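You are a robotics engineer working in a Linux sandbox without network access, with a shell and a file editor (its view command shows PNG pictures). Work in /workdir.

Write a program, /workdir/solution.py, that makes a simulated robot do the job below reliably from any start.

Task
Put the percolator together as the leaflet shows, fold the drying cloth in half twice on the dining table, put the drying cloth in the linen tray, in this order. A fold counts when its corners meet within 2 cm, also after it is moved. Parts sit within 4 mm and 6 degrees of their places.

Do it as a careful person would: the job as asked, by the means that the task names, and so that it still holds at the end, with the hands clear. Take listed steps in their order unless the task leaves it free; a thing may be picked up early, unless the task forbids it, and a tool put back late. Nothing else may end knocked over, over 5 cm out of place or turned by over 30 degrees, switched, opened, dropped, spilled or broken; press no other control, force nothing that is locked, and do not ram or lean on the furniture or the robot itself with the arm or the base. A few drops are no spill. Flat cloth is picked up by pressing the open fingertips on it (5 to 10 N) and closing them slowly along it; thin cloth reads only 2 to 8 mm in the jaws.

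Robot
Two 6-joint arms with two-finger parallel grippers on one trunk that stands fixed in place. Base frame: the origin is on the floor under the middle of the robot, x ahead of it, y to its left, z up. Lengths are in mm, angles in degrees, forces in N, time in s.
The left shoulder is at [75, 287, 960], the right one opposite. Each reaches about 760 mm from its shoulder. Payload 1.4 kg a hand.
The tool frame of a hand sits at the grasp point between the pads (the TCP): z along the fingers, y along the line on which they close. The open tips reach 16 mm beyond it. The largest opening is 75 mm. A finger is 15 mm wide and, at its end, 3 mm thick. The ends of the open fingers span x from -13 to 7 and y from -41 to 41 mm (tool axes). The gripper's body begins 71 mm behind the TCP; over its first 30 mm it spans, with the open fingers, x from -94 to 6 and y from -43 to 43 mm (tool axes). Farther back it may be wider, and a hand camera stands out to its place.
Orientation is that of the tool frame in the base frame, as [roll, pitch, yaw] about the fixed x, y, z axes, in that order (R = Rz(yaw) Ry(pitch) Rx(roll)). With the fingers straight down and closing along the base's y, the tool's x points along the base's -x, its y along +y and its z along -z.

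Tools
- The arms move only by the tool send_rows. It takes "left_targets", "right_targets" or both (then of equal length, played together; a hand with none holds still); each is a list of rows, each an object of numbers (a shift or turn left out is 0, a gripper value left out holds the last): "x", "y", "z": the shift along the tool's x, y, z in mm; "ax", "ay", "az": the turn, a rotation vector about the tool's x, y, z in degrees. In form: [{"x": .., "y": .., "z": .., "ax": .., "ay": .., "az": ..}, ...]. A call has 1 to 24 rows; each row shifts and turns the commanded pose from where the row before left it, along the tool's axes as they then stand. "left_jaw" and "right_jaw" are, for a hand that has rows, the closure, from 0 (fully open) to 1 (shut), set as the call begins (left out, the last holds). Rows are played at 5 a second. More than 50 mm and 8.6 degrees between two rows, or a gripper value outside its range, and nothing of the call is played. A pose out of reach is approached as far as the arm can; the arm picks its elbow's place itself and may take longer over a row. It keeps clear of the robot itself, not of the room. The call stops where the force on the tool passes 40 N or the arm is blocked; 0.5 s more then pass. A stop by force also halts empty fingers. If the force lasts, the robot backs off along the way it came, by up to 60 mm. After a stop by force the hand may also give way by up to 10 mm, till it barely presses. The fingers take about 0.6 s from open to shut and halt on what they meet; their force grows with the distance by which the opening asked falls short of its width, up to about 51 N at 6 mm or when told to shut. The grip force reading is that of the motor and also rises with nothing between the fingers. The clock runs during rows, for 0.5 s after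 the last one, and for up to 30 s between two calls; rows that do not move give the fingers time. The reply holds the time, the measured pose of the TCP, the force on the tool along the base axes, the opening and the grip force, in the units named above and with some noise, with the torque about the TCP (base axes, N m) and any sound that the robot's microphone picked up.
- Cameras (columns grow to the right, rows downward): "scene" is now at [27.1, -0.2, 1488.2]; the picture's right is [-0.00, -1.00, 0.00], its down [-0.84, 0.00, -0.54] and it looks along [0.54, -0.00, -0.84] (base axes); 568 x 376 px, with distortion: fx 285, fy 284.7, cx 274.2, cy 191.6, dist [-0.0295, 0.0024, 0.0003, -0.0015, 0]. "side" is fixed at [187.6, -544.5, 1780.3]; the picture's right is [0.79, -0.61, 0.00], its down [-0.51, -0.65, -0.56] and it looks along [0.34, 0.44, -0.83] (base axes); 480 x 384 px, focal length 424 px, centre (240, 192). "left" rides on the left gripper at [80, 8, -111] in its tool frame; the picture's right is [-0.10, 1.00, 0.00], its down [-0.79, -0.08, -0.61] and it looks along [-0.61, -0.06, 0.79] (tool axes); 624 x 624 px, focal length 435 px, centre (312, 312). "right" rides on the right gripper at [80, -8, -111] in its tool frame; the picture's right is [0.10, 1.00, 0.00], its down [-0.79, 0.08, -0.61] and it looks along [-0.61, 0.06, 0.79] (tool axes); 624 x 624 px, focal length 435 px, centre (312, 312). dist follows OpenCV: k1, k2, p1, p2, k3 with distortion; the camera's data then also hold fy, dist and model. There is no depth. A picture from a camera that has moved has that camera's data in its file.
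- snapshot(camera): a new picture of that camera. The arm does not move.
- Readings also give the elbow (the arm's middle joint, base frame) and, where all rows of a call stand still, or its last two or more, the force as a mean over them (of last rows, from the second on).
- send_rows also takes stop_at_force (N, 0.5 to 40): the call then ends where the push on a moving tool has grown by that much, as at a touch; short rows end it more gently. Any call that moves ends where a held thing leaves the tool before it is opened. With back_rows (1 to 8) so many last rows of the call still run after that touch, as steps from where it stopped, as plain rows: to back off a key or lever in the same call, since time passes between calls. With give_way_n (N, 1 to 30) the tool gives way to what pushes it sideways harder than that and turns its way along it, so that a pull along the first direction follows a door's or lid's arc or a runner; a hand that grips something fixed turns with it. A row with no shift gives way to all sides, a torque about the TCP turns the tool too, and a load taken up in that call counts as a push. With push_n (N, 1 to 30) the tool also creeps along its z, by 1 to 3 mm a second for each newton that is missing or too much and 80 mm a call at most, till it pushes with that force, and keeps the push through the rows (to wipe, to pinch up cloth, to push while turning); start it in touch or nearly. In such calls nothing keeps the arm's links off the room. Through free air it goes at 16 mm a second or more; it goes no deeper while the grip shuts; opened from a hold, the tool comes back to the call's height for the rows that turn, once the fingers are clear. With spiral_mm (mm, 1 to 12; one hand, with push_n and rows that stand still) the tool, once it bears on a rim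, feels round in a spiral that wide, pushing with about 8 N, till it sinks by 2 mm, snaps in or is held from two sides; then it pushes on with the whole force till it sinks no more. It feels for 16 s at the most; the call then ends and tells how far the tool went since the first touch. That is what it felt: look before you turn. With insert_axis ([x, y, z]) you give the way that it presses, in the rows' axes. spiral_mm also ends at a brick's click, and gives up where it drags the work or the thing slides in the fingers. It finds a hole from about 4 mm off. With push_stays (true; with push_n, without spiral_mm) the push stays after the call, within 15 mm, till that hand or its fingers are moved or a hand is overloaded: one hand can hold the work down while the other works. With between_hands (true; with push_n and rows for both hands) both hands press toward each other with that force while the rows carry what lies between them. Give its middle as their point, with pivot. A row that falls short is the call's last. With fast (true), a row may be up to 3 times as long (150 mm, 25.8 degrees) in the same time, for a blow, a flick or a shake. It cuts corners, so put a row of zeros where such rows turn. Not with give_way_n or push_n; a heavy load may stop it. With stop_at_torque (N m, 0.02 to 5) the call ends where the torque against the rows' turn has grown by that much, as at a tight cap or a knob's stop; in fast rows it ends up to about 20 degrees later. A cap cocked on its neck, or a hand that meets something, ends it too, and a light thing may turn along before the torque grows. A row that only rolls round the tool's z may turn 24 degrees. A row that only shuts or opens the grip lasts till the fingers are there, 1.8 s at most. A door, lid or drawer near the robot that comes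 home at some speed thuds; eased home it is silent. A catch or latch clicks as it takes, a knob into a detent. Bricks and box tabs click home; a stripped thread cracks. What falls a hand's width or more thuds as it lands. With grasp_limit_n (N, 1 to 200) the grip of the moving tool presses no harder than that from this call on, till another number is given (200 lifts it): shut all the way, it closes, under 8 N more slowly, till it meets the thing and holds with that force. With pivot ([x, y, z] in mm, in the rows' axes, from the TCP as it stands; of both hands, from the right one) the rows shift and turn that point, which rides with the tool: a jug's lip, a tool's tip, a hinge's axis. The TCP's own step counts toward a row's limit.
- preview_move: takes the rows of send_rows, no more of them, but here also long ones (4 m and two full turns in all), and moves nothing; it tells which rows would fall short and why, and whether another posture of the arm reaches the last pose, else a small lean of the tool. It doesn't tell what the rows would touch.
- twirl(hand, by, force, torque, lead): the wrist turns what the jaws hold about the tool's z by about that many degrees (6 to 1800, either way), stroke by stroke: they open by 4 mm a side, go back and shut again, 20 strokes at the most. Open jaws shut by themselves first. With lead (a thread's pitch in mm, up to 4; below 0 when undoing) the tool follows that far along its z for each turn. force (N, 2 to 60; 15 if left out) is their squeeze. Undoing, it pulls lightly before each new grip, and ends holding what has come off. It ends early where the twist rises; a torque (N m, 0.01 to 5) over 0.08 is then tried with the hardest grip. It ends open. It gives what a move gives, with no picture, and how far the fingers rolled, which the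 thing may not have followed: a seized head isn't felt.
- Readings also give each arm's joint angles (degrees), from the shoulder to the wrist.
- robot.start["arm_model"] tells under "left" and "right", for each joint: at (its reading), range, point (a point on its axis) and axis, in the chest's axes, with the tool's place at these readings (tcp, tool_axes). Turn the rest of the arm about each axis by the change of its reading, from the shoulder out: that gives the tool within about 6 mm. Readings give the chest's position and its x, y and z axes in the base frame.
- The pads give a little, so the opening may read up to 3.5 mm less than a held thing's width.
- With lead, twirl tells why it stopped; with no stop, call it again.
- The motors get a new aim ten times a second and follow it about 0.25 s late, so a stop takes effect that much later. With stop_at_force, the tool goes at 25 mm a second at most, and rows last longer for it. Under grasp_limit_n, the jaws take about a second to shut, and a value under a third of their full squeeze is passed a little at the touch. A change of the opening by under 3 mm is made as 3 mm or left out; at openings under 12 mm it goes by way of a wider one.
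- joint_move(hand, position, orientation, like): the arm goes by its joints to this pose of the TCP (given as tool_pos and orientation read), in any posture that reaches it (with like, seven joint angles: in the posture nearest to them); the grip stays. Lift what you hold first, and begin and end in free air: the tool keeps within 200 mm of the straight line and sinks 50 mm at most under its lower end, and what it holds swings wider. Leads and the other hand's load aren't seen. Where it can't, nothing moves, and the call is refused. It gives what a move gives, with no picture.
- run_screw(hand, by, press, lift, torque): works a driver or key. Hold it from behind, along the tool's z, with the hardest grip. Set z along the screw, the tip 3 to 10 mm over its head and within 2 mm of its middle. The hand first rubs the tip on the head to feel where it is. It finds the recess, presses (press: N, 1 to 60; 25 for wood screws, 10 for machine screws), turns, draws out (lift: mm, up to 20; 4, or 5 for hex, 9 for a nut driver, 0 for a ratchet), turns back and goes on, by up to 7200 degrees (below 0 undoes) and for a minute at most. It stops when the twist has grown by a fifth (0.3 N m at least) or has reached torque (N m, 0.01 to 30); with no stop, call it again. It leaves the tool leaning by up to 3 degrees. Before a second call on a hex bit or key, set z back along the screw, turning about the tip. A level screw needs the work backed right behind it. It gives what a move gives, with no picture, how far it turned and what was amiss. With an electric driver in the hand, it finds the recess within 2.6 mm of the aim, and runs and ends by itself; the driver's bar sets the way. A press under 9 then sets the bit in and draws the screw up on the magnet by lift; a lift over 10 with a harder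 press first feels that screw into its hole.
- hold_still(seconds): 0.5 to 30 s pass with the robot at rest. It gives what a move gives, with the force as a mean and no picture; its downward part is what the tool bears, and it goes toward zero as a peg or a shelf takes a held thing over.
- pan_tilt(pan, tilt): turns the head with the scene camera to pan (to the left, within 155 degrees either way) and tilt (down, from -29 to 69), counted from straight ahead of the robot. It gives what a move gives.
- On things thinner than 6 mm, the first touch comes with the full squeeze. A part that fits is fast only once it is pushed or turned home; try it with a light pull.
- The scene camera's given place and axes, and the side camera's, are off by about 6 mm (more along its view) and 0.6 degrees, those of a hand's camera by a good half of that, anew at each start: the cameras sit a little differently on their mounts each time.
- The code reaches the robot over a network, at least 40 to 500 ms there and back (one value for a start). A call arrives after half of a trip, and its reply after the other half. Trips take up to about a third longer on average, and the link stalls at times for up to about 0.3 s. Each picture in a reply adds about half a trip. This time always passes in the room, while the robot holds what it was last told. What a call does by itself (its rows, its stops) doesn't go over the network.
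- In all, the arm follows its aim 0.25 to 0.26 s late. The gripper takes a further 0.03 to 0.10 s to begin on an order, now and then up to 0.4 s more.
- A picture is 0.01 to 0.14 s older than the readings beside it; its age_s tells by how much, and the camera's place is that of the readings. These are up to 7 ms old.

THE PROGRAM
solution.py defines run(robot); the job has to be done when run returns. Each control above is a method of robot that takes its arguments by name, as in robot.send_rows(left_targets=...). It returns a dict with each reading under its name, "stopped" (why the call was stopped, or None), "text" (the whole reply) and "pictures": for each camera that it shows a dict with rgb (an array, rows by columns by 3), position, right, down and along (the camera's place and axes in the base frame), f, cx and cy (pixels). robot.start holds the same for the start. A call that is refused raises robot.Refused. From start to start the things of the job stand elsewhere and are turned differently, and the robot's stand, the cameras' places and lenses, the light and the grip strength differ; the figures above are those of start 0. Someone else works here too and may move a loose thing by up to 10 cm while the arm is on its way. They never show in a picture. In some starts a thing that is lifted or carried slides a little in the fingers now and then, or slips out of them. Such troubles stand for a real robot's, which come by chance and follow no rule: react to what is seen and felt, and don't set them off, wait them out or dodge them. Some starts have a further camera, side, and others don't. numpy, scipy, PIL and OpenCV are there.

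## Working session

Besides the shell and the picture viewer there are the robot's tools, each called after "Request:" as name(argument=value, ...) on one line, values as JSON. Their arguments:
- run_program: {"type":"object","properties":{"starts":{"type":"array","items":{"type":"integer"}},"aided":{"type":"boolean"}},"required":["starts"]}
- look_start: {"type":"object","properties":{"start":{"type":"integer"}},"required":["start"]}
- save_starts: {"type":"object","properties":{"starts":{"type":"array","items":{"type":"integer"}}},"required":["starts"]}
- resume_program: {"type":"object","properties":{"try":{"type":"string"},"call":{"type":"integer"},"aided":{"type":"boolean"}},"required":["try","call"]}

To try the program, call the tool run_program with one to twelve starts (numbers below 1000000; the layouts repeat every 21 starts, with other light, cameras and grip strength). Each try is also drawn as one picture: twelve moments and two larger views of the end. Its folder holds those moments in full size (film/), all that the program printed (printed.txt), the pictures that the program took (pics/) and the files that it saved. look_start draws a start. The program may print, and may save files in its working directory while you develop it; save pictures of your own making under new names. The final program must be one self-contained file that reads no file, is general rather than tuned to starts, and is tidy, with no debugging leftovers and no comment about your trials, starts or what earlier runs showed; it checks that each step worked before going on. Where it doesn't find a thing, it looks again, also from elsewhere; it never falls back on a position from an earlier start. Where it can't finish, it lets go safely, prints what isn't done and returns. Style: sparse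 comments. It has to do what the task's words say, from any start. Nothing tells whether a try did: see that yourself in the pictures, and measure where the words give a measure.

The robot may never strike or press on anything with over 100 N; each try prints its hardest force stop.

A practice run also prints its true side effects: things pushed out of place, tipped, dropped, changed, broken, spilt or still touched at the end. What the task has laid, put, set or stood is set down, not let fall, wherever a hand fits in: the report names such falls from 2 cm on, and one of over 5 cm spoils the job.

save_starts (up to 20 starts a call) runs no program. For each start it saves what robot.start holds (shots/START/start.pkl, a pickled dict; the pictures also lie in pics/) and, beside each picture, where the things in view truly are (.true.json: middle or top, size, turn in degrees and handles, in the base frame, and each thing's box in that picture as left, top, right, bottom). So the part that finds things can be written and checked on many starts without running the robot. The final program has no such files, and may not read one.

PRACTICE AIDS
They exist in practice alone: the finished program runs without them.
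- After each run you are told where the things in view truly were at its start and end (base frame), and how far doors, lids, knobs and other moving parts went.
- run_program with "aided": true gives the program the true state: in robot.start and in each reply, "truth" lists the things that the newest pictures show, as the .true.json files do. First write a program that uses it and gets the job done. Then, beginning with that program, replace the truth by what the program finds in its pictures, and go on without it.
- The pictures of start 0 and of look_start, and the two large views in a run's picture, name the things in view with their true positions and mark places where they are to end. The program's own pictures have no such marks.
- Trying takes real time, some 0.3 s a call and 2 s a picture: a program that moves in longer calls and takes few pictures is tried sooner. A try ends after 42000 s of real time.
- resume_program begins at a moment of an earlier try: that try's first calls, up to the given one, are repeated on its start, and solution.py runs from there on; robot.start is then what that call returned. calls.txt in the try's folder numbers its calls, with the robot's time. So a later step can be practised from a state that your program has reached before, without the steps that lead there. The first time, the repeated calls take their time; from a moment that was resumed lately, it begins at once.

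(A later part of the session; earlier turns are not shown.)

```bash
cd /workdir && wc -l dev/src/*.py && grep -E "^PAR|strip|SHORT" runs/126_*/log.txt | cut -c1-220
```

```text
   252 dev/src/a_core.py
    77 dev/src/a_debug.py
   604 dev/src/b_vision.py
   114 dev/src/c_room.py
   106 dev/src/d_drive.py
   247 dev/src/e_find.py
   421 dev/src/f_assemble.py
   399 dev/src/g_fold.py
    37 dev/src/y_run.py
  2257 total
runs/126_start13/log.txt:PAR 13 {'fake': 1, 'stop': 2, 'tip': 40}
runs/126_start13/log.txt:CORNERS 60 strip spread 404 O [ 471. -250.    3.] rel [[-5, -6, -2], [-6, 398, 0], [-12, 394, -2]] 43 [-6, -4, -2] L [345. 105.  10.] 2.1 R [ 254. -452.  232.] 19.0
runs/126_start15/log.txt:PAR 15 {'fake': 1, 'stop': 2, 'tip': 25, 'tz': 10}
runs/126_start15/log.txt:CORNERS 59 strip spread 407 O [ 466. -245.    1.] rel [[-15, -7, 0], [2, 400, 2], [-3, 395, 0]] 43 [-5, -5, -2] L [348. 112.   9.] 2.2 R [ 253. -449.  233.] 19.1
runs/126_start18/log.txt:PAR 18 {'fake': 1, 'stop': 2, 'tip': 40}
runs/126_start18/log.txt:CORNERS 59 strip spread 406 O [ 467. -218.    3.] rel [[-5, -6, -2], [2, 400, 0], [-2, 396, -2]] 43 [-4, -4, -2] L [346. 136.   6.] 2.1 R [ 253. -427.  232.] 19.0
runs/126_start2/log.txt:PAR 2 {'fake': 1, 'stop': 2, 'tip': 40}
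runs/126_start2/log.txt:CORNERS 56 strip spread 407 O [ 465. -155.    4.] rel [[-3, -6, -3], [3, 401, -1], [-1, 395, -3]] 43 [-4, -6, -2] L [348. 199.   9.] 2.1 R [ 252. -362.  232.] 19.2
runs/126_start27/log.txt:PAR 6 {'fake': 1, 'stop': 2, 'tip': 40}
runs/126_start27/log.txt:CORNERS 60 strip spread 404 O [ 500. -118.    3.] rel [[-3, -7, -2], [-9, 397, 0], [-12, 395, -2]] 43 [-3, -2, -2] L [374. 233.  10.] 1.9 R [ 254. -322.  234.] 19.0
runs/126_start36/log.txt:PAR 15 {'fake': 1, 'stop': 2, 'tip': 40}
runs/126_start36/log.txt:CORNERS 53 strip spread 406 O [ 461. -249.    1.] rel [[-10, -5, 0], [10, 401, 2], [7, 396, 0]] 43 [-3, -5, -2] L [348. 112.   7.] 2.0 R [ 251. -451.  235.] 19.0
runs/126_start39/log.txt:PAR 18 {'fake': 1, 'stop': 2, 'tip': 55, 'tz': 13}
runs/126_start39/log.txt:CORNERS 56 strip spread 407 O [ 466. -216.    3.] rel [[-5, -6, -2], [2, 401, 0], [-3, 393, -2]] 43 [-5, -8, -2] L [347. 140.  11.] 2.0 R [ 252. -423.  233.] 19.1
runs/126_start57/log.txt:PAR 15 {'fake': 1, 'stop': 2, 'tip': 55, 'tz': 13}
runs/126_start57/log.txt:SHORT right hand out of reach, approached as far as the arm can: row 1 (row 1: the arm would meet the robot's body; short by 17.0 mm and 0.0 degrees)
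runs/126_start57/log.txt:CORNERS 58 strip spread 406 O [ 470. -244.    1.] rel [[-14, -8, 0], [-4, 398, 2], [-10, 391, 0]] 43 [-6, -7, -2] L [345. 111.  10.] 2.2 R [ 252. -454.  236.] 19.2
runs/126_start6/log.txt:PAR 6 {'fake': 1, 'stop': 2, 'tip': 55, 'tz': 13}
runs/126_start6/log.txt:CORNERS 56 strip spread 404 O [ 484. -121.    3.] rel [[-1, -6, -2], [2, 398, 0], [-4, 397, -2]] 43 [-6, -1, -2] L [365. 231.   9.] 2.1 R [ 252. -324.  234.] 19.1
runs/126_start78/log.txt:PAR 15 {'fake': 1, 'stop': 2, 'tip': 0}
runs/126_start78/log.txt:CORNERS 59 strip spread 404 O [ 479. -246.    3.] rel [[-5, -6, -2], [2, 398, 0], [-4, 395, -2]] 43 [-6, -3, -2] L [359. 106.   9.] 2.0 R [ 251. -449.  233.] 19.2
runs/126_start9/log.txt:PAR 9 {'fake': 1, 'stop': 2, 'tip': 55, 'tz': 13}
runs/126_start9/log.txt:CORNERS 59 strip spread 398 O [ 465. -120.    3.] rel [[-2, -5, -2], [-1, 392, 20], [-6, 389, 14]] 43 [-5, -3, -6] L [345. 235.   7.] 2.2 R [ 261. -314.  237.] 19.2
runs/126_start99/log.txt:PAR 15 {'fake': 1, 'stop': 2, 'tip': 40}
runs/126_start99/log.txt:CORNERS 63 strip spread 403 O [ 463. -248.    3.] rel [[-4, -5, -2], [8, 398, 0], [0, 397, -2]] 43 [-8, -1, -2] L [348. 108.   9.] 2.2 R [ 253. -447.  234.] 19.1
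```

```bash
cd /workdir && cat dev/src/g_fold.py
```

```text
class Folder(Assembler):
    """Folds the cloth with both hands and lays it in the tray."""

    def reach(self, goals, step=22.0, **options):
        """Fingertips to their places, straight and in step; a hand leans where it must."""
        ends = {arm: arm.reading_for(*arm.stance(*goal)) for arm, goal in goals.items()}
        count, paths = max(len(between(arm.aim, end, step)) for arm, end in ends.items()), {}
        for arm, end in ends.items():
            p, R = map(np.array, zip(*between(arm.aim, end, step, count=count)))
            poses = [arm.aim, *zip(*arm.stance(p + 16 * R[..., 2], R, arm.chain))]
            paths[arm] = [pose for a, b in zip(poses, poses[1:]) for pose in between(a, b, 45, 8.3)]
        return self.play(paths, **options)

    def press(self, arms, drop, force):
        """Lower the fingertips by drop and press them down, without tilting the hands."""
        paths = {}
        for arm in arms:
            (shift, turn), touch = arm.lead(-force * UP), (arm.aim[0] - drop * UP, arm.aim[1])
            paths[arm] = between(arm.aim, touch, 7) + between(touch, (touch[0] + shift, turn @ touch[1]), 20, count=3)
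        self.play(paths, rest=2)

    def squeeze(self, arms, width, rest, **options):
        closures = {arm.side + "_jaw": float(1 - width / 75) for arm in arms}
        return self.play({arm: [] for arm in arms}, rest, **closures, **options)

    def outlooks(self):
        """Pictures of the whole table, from more and more places."""
        for arm in self.arms.values():
            self.park(arm)
        yield self.view("scene")
        if "side" in self.robot.start["pictures"]:
            yield self.view("side")
        for pan, tilt in ((25, 55), (-10, 50), (5, 60)):
            self.take(self.robot.pan_tilt(pan=pan, tilt=tilt))
            self.belief.loosen(["scene"], [1, 1, 1] + [0.2 * DEG] * 3)
            yield self.view("scene")

    def find_cloth(self):
        tray_seen = cloth_seen = False
        for view in self.outlooks():
            tray_seen = tray_seen or self.find_furniture(view)
            points = view.cloth()
            points = points[(np.abs(points - [450, 50, TABLE]) < [320, 480, 10]).all(1)]
            if len(points) > 1500 and not cloth_seen:
                points = points[norm(points - np.median(points, 0)) < 290]
                middle, size, yaw = cv2.minAreaRect(np.float32(points[:, :2]))
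                self.cloth.put(middle, (yaw + 90 * (size[0] > size[1]) + 90) % 180 - 90, 8)
                self.cloth.fit(view, self.covers(view))
                cloth_seen = (np.abs(np.sort(size) - 2 * Cloth.HALF) < 45).all()
                LOG("cloth", len(points), middle, size, self.belief["cloth"])  #D
            if tray_seen and cloth_seen:
                return
        raise Trouble("the tray was not found" if cloth_seen else "the cloth was not found lying flat")

    def sight_cloth(self, arm):
        """Look at the cloth, which must still be where it was."""
        view = self.view(arm.side)
        match = self.cloth.fit(view, self.covers(view))
        strays = self.cloth.strays(view, self.room.standing())
        LOG("  cloth", arm.side, match, strays, self.belief["cloth"][:2], self.belief["cloth"][2] / DEG)  #D
        SHOW(self, view, [self.cloth], {"cloth": match})  #D
        if match < 0.4 or strays > 0.02:
            raise Trouble("the cloth is not where it was")
        return view

    def pinch_stance(self, arm):
        """How far from the middle this hand pinches the cloth, and its tool axes there."""
        p, R = self.cloth.pose()
        spans, swings, leans = grid(np.arange(156, 105, -8), np.arange(-10, 11, 5), np.arange(-15, 16, 5)).reshape(-1, 3).T
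        axes = facing(heading(R[:, 1]) + swings, leans)
        tips = p - arm.mirror * spans[:, None] * R[:, 1]
        q, miss = arm.solve(tips - 16 * axes[..., 2] + np.reshape([0, 20, 45], (3, 1, 1)) * UP, axes)
        gap = self.room.clearance(arm, q, 62, table=50).min(0)
        cost = 200 * (miss.max(0) > 0.5) + 5 * np.maximum(12 - gap, 0) + 0.3 * (156 - spans) + 3.2 * np.abs(swings) + 0.5 * np.abs(leans)
        if arm.side == "left" and PAR("lean", 0): cost += 9 * np.abs(leans - PAR("lean", 0))  #D
        k = cost.argmin()
        LOG("pinch", arm.side, spans[k], swings[k], leans[k], gap[k], cost[k])  #D
        return spans[k], axes[k]

    def require_hold(self, *arms, least=1.2):
        if not all(least < arm.width < 2.7 * least for arm in arms):
            raise Trouble("the fingers do not hold the cloth")

    def pinch(self):
        """Both hands take up the cloth by its middle line."""
        hands, cloth, stances = (self.left, self.right), self.cloth, {}

        def goals(height, ahead=2.5):
            return {arm: (cloth.at(ahead, -arm.mirror * span, height), R) for arm, (span, R) in stances.items()}

        self.squeeze(hands, 52, 2)
        self.travel(self.left, *self.left.stance(cloth.at(40, 0, 200), facing(-20, 10)))
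        self.sight_cloth(self.left)
        for arm in hands:
            stances[arm] = self.pinch_stance(arm)
            self.travel(arm, *arm.stance(*goals(130)[arm]))
            self.sight_cloth(arm)
        self.reach(goals(18), 15, rest=2)
        for arm in hands:
            self.sight_cloth(arm)
        for arm in hands:
            self.settle(arm, *arm.stance(*goals(18)[arm]))
        self.press(hands, 18, 11)
        LOG("pressed", *[((arm.tip() - cloth.at(0, -arm.mirror * stances[arm][0], 0)) @ cloth.pose()[1], arm.force[2], "tilt", round(arm.pose()[1][2, 1] / DEG, 1)) for arm in hands])  #D
        for left, right in ((46, 36), (36, 21), (21, 21)):
            self.play({arm: [] for arm in hands}, 2, left_jaw=1 - left / 75, right_jaw=1 - right / 75)
        self.squeeze(hands, 0, 6, grasp_limit_n=40)
        LOG("pinched", *[(arm.tip() - goals(0)[arm][0], arm.width) for arm in hands])  #D
        self.lean = np.arcsin(self.left.pose()[1][:, 2] @ cloth.pose()[1][:, 1]) / DEG
        flanks = [length for arm in hands for length in cloth.flanks(self.view(arm.side), arm.tip(), np.arange(4, 66))]
        CORNERS(self, "pinched", False); LOG("flanks", np.array(flanks), self.lean)  #D
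        if PAR("redo", 0): _PAR["redo"] -= 1; flanks = [0]  #D
        if min(flanks) < 109 or max(flanks) > 126 or not all(1.2 < arm.width < 3.3 for arm in hands):
            self.smooth(goals)
            raise Trouble("the cloth has not risen in one ridge")

    def smooth(self, goals):
        """Undo the pinches, and draw one half of the cloth outward till it lies flat again."""
        hands, side = (self.left, self.right), -1 if self.cloth.at(0, 0, 0)[0] > 400 else 1
        for width in (21, 41, 62, 75):
            self.squeeze(hands, width, 2)
        self.reach(goals(55), 15)
        self.reach(goals(55, 90 * side), left_jaw=0.8, right_jaw=0.8)
        self.reach(goals(18, 90 * side), rest=2)
        self.press(hands, 18, 6)
        for shift, step in ((55 * side * self.cloth.pose()[1][:, 0], 8), (60 * UP, 20)):
            self.play({arm: between(arm.aim, (arm.aim[0] + shift, arm.aim[1]), step) for arm in hands})

    def fold_once(self):
        """Lift the cloth by its middle and lay it down toward the robot. The left hand keeps its hold."""
        hands = self.left, self.right
        middle, axes = self.cloth.pose()
        holds = {arm: ((arm.tip() - middle) @ axes[:, 1] - 3 * arm.mirror, axes.T @ arm.pose()[1]) for arm in hands}
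        crease = np.array([max(345, self.room.leaflet.foot[0] - 300), np.clip(self.parts["pot"].at()[1] + 309, middle[1] - 10, middle[1] + 45), TABLE])
        for place, R in ((middle + 35 * UP, axes), (middle + 140 * UP, axes), (crease + [170, 0, 140], EYE),
                         (crease + [100, 0, 105], EYE), (crease + 9 * UP, EYE), (crease + 6 * UP, EYE)):
            self.reach({arm: (place + span * R[:, 1], R @ tool) for arm, (span, tool) in holds.items()}, 25)
            self.require_hold(*hands)
        if PAR("tip", 40): self.reach({self.right: (self.right.tip() * [1, 1, 0] + [PAR("tx", 0), 0, TABLE + PAR("tz", 11)], rot([0, -PAR("tip", 40) * DEG, 0]) @ holds[self.right][1])})
        self.jaws(self.right, 19, rest=5)
        self.nudge(self.right, -50 * self.right.pose()[1][:, 2])
        self.travel(self.right, np.array([250, self.right.tip()[1] - 250, 1000.0]), facing(0, 10))
        PICS(self, "strip", "left", look=False)  #D

    def turn(self):
        """The left hand lifts its end of the strip and turns it over like a page."""
        hold = self.left.tip() * [1, 1, 0] + TABLE * UP
        for shift, yaw, pitch in (([10, 0, 100], 80, 0), ([40, 0, 175], 20, 0), ([70, -20, 180], -50, 0),
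                                  ([85, -40, 175], -100, 0), ([85, -40, 183], -100, 20)):
            self.reach({self.left: (hold + shift, facing(yaw, pitch + self.lean))}, 25)
            self.require_hold(self.left)

    def find_flap(self, view, half, guess, height, yaw=0.0, within=60):
        """The free corner of the layer on top, and axes: outward across the stripes, and along them to the crease."""
        xs, ys = guess[:2, None] + [-within, within + 1]
        corner, yaw, score = self.sweep(view, np.float32(view.teal()), self.cloth.flap_marks(half, height), xs, ys, yaw + np.arange(-20, 21, 10), 0.1)
        LOG("flap", corner, yaw, score)  #D
        if score < 0.55:
            raise Trouble("the cloth does not lie as it should")
        corner, axes, match = self.cloth.fit_flap(view, self.covers(view), half, corner, yaw, height)
        SHOW(self, view, [self.cloth], {"cloth": match})  #D
        return corner, axes

    def held_corner(self):
        """Where the corner stands out of the right hand's jaws, in their plane, from the fingertips."""
        view, (_, R), tip = self.view("left"), self.right.pose(), self.right.tip()
        offsets = grid(np.arange(-20, 70, 0.5), [0], np.arange(-60, 30, 0.5))[:, 0]
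        pixels = view.project(tip + offsets @ R.T)
        teal = np.uint8((sample(np.float32(view.teal()), pixels) > 0.5) & view.shows(pixels, 0))
        points = offsets[cv2.morphologyEx(teal, cv2.MORPH_OPEN, np.ones((3, 3))) > 0]
        return points[(points @ [0.7, 0, -0.7]).argmax()] if len(points) > 200 else np.zeros(3)

    def lay(self, corner, axes, held, steps):
        """Both hands carry their end of the strip over the other end; gives the right hand's last goal."""
        yaw = heading(axes[:, 1])
        for l_place, pitch, roll, r_place, tip, turn in steps:
            R = rot(axes @ [-tip, turn, 0] * DEG) @ facing(yaw - 22, 90, -90)
            goal = corner + axes @ r_place - R @ held * [1, 1, 0], R
            self.reach({self.left: (corner + axes @ l_place, rot(-roll * DEG * axes[:, 1]) @ facing(yaw - 180, pitch + self.lean)), self.right: goal}, 20)
        return goal

    def take_corners(self, corner, axes):
        """The right hand clamps the two corners that hang from the left, and shows them to the left hand's camera."""
        left, right, R = self.left, self.right, facing(80, 63)
        hang, place = (left.tip(), left.pose()[1]), left.tip() + [0, -54, -84]
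        steps = [([-70, 188, 178], 25, 10, [-15, 155, 100], 15, 55), ([-85, 180, 165], 30, 10, [-22, 150, 105], 35, 0)]
        self.jaws(right, 75)
        self.travel(right, *right.stance(place - 90 * level(80) + 10 * UP, R))
        for _ in range(3):
            self.reach({right: (place, R)}, 10)
            self.settle(right, *right.stance(place, R))
            self.jaws(right, 30, rest=2)
            self.jaws(right, 0, rest=6, grasp_limit_n=40)
            change = np.array([-10, 0, 15])
            if right.width > 1.2:
                self.lay(corner, axes, np.zeros(3), steps)
                held = self.held_corner()
                CORNERS(self, "held", False); LOG("held", held, right.width, *[(c + self.off - right.tip()) @ right.pose()[1] for c in _T.get("cloth", {}).get("own_corners", [])[2:]])  #D
                if 12 < held[0] < 46 and -48 < held[2] < -5:
                    return held - 0.5 * np.clip(held - [24, 0, -19], -9, 9)
                change = held - [27, 0, -22] if held[0] > 12 else np.array([-22, 0, 0])
                self.lay(corner, axes, np.zeros(3), steps[:1])
                self.reach({left: hang, right: (place, R)}, 20)
            self.jaws(right, 75)
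            place = place + R @ change
            self.reach({right: (place - 70 * level(80), R)}, 15)
        raise Trouble("the hanging corners could not be taken")

    def fold_again(self):
        left, right = self.left, self.right
        self.turn()
        corner, axes = self.find_flap(self.view("scene"), 1, left.tip() + [5, -200, 0], 3)
        CORNERS(self, "turned", False); LOG("lying", corner, heading(axes[:, 1]), "hang", np.mean(_T["cloth"]["own_corners"][2:], 0) + self.off - left.tip() if "cloth" in _T else "")  #D
        KEEP(self, "turned")  #D
        if PAR("stop", 0) == 2: raise SystemExit  #D
        held, yaw = self.take_corners(corner, axes), heading(axes[:, 1])
        goal = self.lay(corner + axes @ [-7, -1, 0], axes, held,
                        [([-107, 165, 135], 28, 35, [0, 122, 112], 35, 10), ([-112, 110, 100], 28, 45, [0, 66, 88], 35, 20),
                         ([-112, 65, 50], 28, 45, [0, 20, 42], 35, 22), ([-112, 45, 22], 28, 45, [0, 0, 18], 35, 22)])
        self.require_hold(left, right)
        self.jaws(left, 20, rest=5)
        self.nudge(left, axes @ [-15, 0, 30], step=15)
        self.reach({left: (corner + axes @ [-40, 150, 150], facing(yaw - 180, 0))}, left_jaw=0.0)
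        self.settle(right, *right.stance(*goal), within=1.5, tries=2)
        PICS(self, "left off", "left", look=False)  #D
        self.jaws(right, 12, rest=5)
        self.nudge(right, 3 * UP - 36 * level(yaw - 23), step=8)
        LOG("gap", self.room.clearance(right, right.q, table=50), corner - self.parts["pot"].at())  #D
        self.reach({right: (right.tip() + 20 * UP, right.pose()[1])})
        LOG("gap", self.room.clearance(right, right.q, table=50))  #D
        self.reach({right: (corner + axes @ [-40, -10, 90], facing(60, 50, -45))})
        self.flap = corner, axes

    def measure_pack(self):
        """Check the folded cloth from above; gives the length from its corners to the second crease."""
        arm, (corner, axes) = self.left, self.flap
        for _ in range(3):
            if norm(arm.tip() - corner - axes @ [-40, 150, 150]) > 15:
                self.travel(arm, *arm.stance(corner + axes @ [-40, 150, 150], facing(heading(axes[:, 1]) - 180, 0)))
            view = self.view("left")
            points = (view.cloth(TABLE + 6) - corner) @ axes
            points = points[norm(points - [-70, 95, 0]) < 260]
            if len(points) < 2000:
                raise Trouble("the folded cloth is not where it was")
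            shift = axes @ np.r_[points[np.argsort(points @ [1, -1, 0])[-60:-10], :2].mean(0) + [2, 3], 0]
            corner = corner + shift
            LOG("pack shift", shift)  #D
            if norm(shift) < 35:
                break
        self.flap = corner, axes = self.find_flap(view, -1, corner, 7, heading(axes[:, 0]), 12)
        across, along, _ = ((view.cloth(TABLE + 6) - corner) @ axes).T
        band = along[(np.abs(across + 35) < 30) & (np.abs(along - 100) < 160)]
        first, length = np.percentile(band, [0.2, 99.8])
        CORNERS(self, "folded", False); LOG("length", first, length, np.percentile(across[np.abs(along - 20) < 40], [0.2, 99.8]), heading(axes[:, 1]))  #D
        if first < -30 or not 165 < length < 212:
            raise Trouble("the corners of the cloth do not meet")
        return length

    def overlap(self):
        """How far the cloth reaches in between the left hand's fingers."""
        view, offsets = self.view("left"), grid([-35], np.arange(-26, 26, 0.5), np.arange(-75, 20, 0.5))[0]
        teal = sample(np.float32(view.teal()), view.project(self.left.tip() + offsets @ self.left.pose()[1].T)) > 0.5
        return np.max(-offsets[cv2.morphologyEx(np.uint8(teal), cv2.MORPH_OPEN, np.ones((5, 5))) > 0, 2], initial=0)

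    def scoop(self):
        """The right hand pins the cloth while the left slices a finger under the second crease; tells whether it got a hold."""
        left, right, length = self.left, self.right, self.measure_pack()
        corner, axes = self.flap
        edge, yaw = corner + axes @ [-35, length, 0], heading(axes[:, 1]) - 180

        def lower_tip(depth, height, side=0, width=55):
            """The flattest stance that is clear of the tray, with the lower fingertip this far under the crease."""
            R = facing(yaw, np.arange(60.0, 44.0, -3.0), -90)
            tips = edge + axes @ [side, -depth, height] + width / 2 * R[..., 1] * np.sign(R[:, 2:, 1])
            k = np.argmax(np.r_[self.room.clearance(left, left.solve(tips - 16 * R[..., 2], R)[0], width, table=30)[:-1] > 4, True])
            return tips[k], R[k]

        start = [lower_tip(-12, height) for height in (8, 0)]
        self.jaws(left, 55, rest=1)
        self.travel(left, *left.stance(start[1][0] + 50 * UP, start[1][1]))
        pin = edge + axes @ [-25, -92, 24], facing(70, 45, -90)
        self.jaws(right, 0, rest=1)
        self.travel(right, *right.stance(pin[0] + 20 * UP, pin[1]))
        self.reach({right: pin, left: start[0]}, 10)
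        self.settle(right, *right.stance(*pin), within=2, tries=2)
        self.press([right], 16, 6)
        depth = 46
        for least in (36, 36, 32):
            self.reach({left: lower_tip(-12, -5)}, 4)
            for k, reached in enumerate(np.linspace(4, depth, 5)):
                self.reach({left: lower_tip(reached, -5, -45 * (k % 2))}, 6)
            overlap = self.overlap()
            CORNERS(self, "scooped", False); LOG("  at", overlap, (left.tip() - lower_tip(depth, 0)[0]) @ axes, left.force, (right.tip() - corner) @ axes, right.force, np.arccos(-left.pose()[1][2, 2]) / DEG)  #D
            if overlap > least:
                for width in (32, 24, 16, 8, 3):
                    self.reach({left: lower_tip(depth - 4 + 0.25 * (55 - width), 0.55 * (55 - width) - 5, 0, width)}, 30,
                               left_jaw=1 - width / 75 if width > 3 else 1.0, grasp_limit_n=40)
                self.jaws(left, 0, rest=4)
                PICS(self, "gripped", "left", look=False); LOG("  grip", left.width)  #D
                if 3.2 < left.width < 8.6:
                    break
            self.reach({left: lower_tip(depth - 15, 12)}, 10, left_jaw=1 - 55 / 75)
            self.reach({left: start[0]}, 10)
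            depth += np.clip(45 - overlap, 1, 6)
        self.nudge(right, axes @ [0, -20, 60], step=15)
        if left.width > 8.6:
            self.nudge(left, axes @ [0, 10, 60], step=15)
            self.travel(right, *right.stance(corner + axes @ [-40, -10, 90], facing(60, 50, -45)))
            return False
        self.park(right)
        self.reach({left: (left.tip() * [1, 1, 0] + (TABLE + 70) * UP, facing(yaw, 55, -90))})
        PICS(self, "lifted", "scene", look=False)  #D
        self.require_hold(left, least=3.2)
        return True

    def in_tray(self, ahead, aside, height, yaw, pitch, spin=-90):
        """A goal for the fingertips that counts from the middle of the tray, ahead along its length."""
        middle, axes = self.room.tray.pose()
        turn = (heading(axes[:, 0]) + 90) % 180 - 90
        return middle + rot(UP * turn * DEG) @ [ahead, aside, height], facing(turn + yaw, pitch, spin)

    def carry(self):
        """Draw the cloth over the rim and round into the tray, its corners trailing."""
        arm = self.left
        self.reach({arm: (self.in_tray(-15, -110, 100, 0, 0)[0], facing(heading(arm.pose()[1][:, 2]), 50, -90))})
        way = (25, -50, 85, -75, 45), (20, 0, 55, -60, 45), (-5, 38, 45, -35, 45), (-40, 54, 25, 0, 45)
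        for _ in range(2):
            for goal in way:
                self.require_hold(arm, least=3.2)
                self.reach({arm: self.in_tray(*goal)})
            if not self.tray_has_moved():
                break
            LOG("TROUBLE tray moved")  #D
            self.nudge(arm, 45 * UP)
        self.put_down()

    def put_down(self):
        """The upper finger pins the cloth to the tray's floor while the lower one swings out from under it."""
        arm = self.left
        for width, pitch, height in ((0, 30, 13), (12, 15, 12), (22, 4, 10), (34, 0, 10), (46, 0, 10), (58, 0, 10)):
            self.reach({arm: self.in_tray(-52 - width / 2, 54, height, 4, pitch)}, 10, left_jaw=1 - width / 75)
            LOG("  down", (arm.tip() - self.room.tray.pose()[0]) @ self.in_tray(0, 0, 0, 0, 180, 0)[1], arm.force, arm.width)  #D
        self.nudge(arm, 70 * UP, step=12)
        self.reach({arm: self.in_tray(-50, 0, 160, 0, 0, 0)}, left_jaw=0.0)
        C = PICS(self, "RESULT", "left", look=False); LOG("in tray", (C.mean(0) + self.off - self.room.tray.pose()[0]) @ self.in_tray(0, 0, 0, 0, 180, 0)[1] if C is not None else "", _T.get("cloth", {}).get("top_z"))  #D

    def check_stowed(self):
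        for view in self.outlooks():
            if self.find_tray(view):
                middle, axes = self.room.tray.pose()
                points = (view.cloth(TABLE + 15, self.room.standing()) - middle) @ axes
                beyond = (np.abs(points[:, :2]) - Tray.HALF).max(1)
                LOG("stowed", np.sum(beyond < 0), np.sum((beyond > 0) & (beyond < 120)), np.percentile(beyond[beyond < 120], [98, 99.5]), self.follow_stack(view))  #D
                if np.sum(beyond < 0) > 300 + 20 * np.sum((beyond > 5) & (beyond < 120)):
                    return
        raise Trouble("the cloth was not seen lying in the tray")

    def release_cloth(self):
        """Bring down what the fingers hold of the cloth, open them and draw them away."""
        holding = [arm for arm in self.arms.values() if 1.2 < arm.width < 13 and not arm.load]
        if holding:
            drop = min(arm.tip()[2] - TABLE - 18 - 30 * (self.room.distance(arm.tip() * [1, 1, 0] + (TABLE + 20) * UP) < 40) for arm in holding)
            if drop > 12:
                self.play({arm: between(arm.aim, (arm.aim[0] - drop * UP, arm.aim[1]), 20) for arm in holding}, stop_at_force=15)
        for arm in self.arms.values():
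            if arm in holding:
                self.jaws(arm, 62 if arm.pose()[1][2, 2] < -0.9 else 20, rest=5)
            if arm in holding or arm.tip()[2] < TABLE + 60:
                self.nudge(arm, 20 * UP - 35 * arm.pose()[1][:, 2], step=15)
                self.nudge(arm, 40 * UP)

    def fold(self):
        for left_over in range(4, -1, -1):
            self.find_cloth()
            self.off = (self.cloth.at(0, 0, 0) - np.mean(_T["cloth"]["own_corners"], 0)) * [1, 1, 0] if "cloth" in _T else 0; C0 = np.mean(_T["cloth"]["own_corners"], 0) if "cloth" in _T else 0; KEEP(self, "flat")  #D
            try:
                self.pinch()
                self.off = (self.cloth.at(0, 0, 0) - C0) * [1, 1, 0]  #D
                self.fold_once()
                break
            except Trouble as trouble:
                LOG("TROUBLE", trouble)  #D
                if not left_over:
                    raise trouble
                self.release_cloth()
        if PAR("stop", 0) == 1: raise Trouble("stop")  #D
        self.fold_again()
        KEEP(self, "folded")  #D

    def stow(self):
        self.park(self.left)
        self.find_tray(self.view("scene"))
        if not any(self.scoop() for _ in range(3)):
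            raise Trouble("no finger got under the folded cloth")
        KEEP(self, "scooped")  #D
        self.carry()
        self.check_stowed()
```

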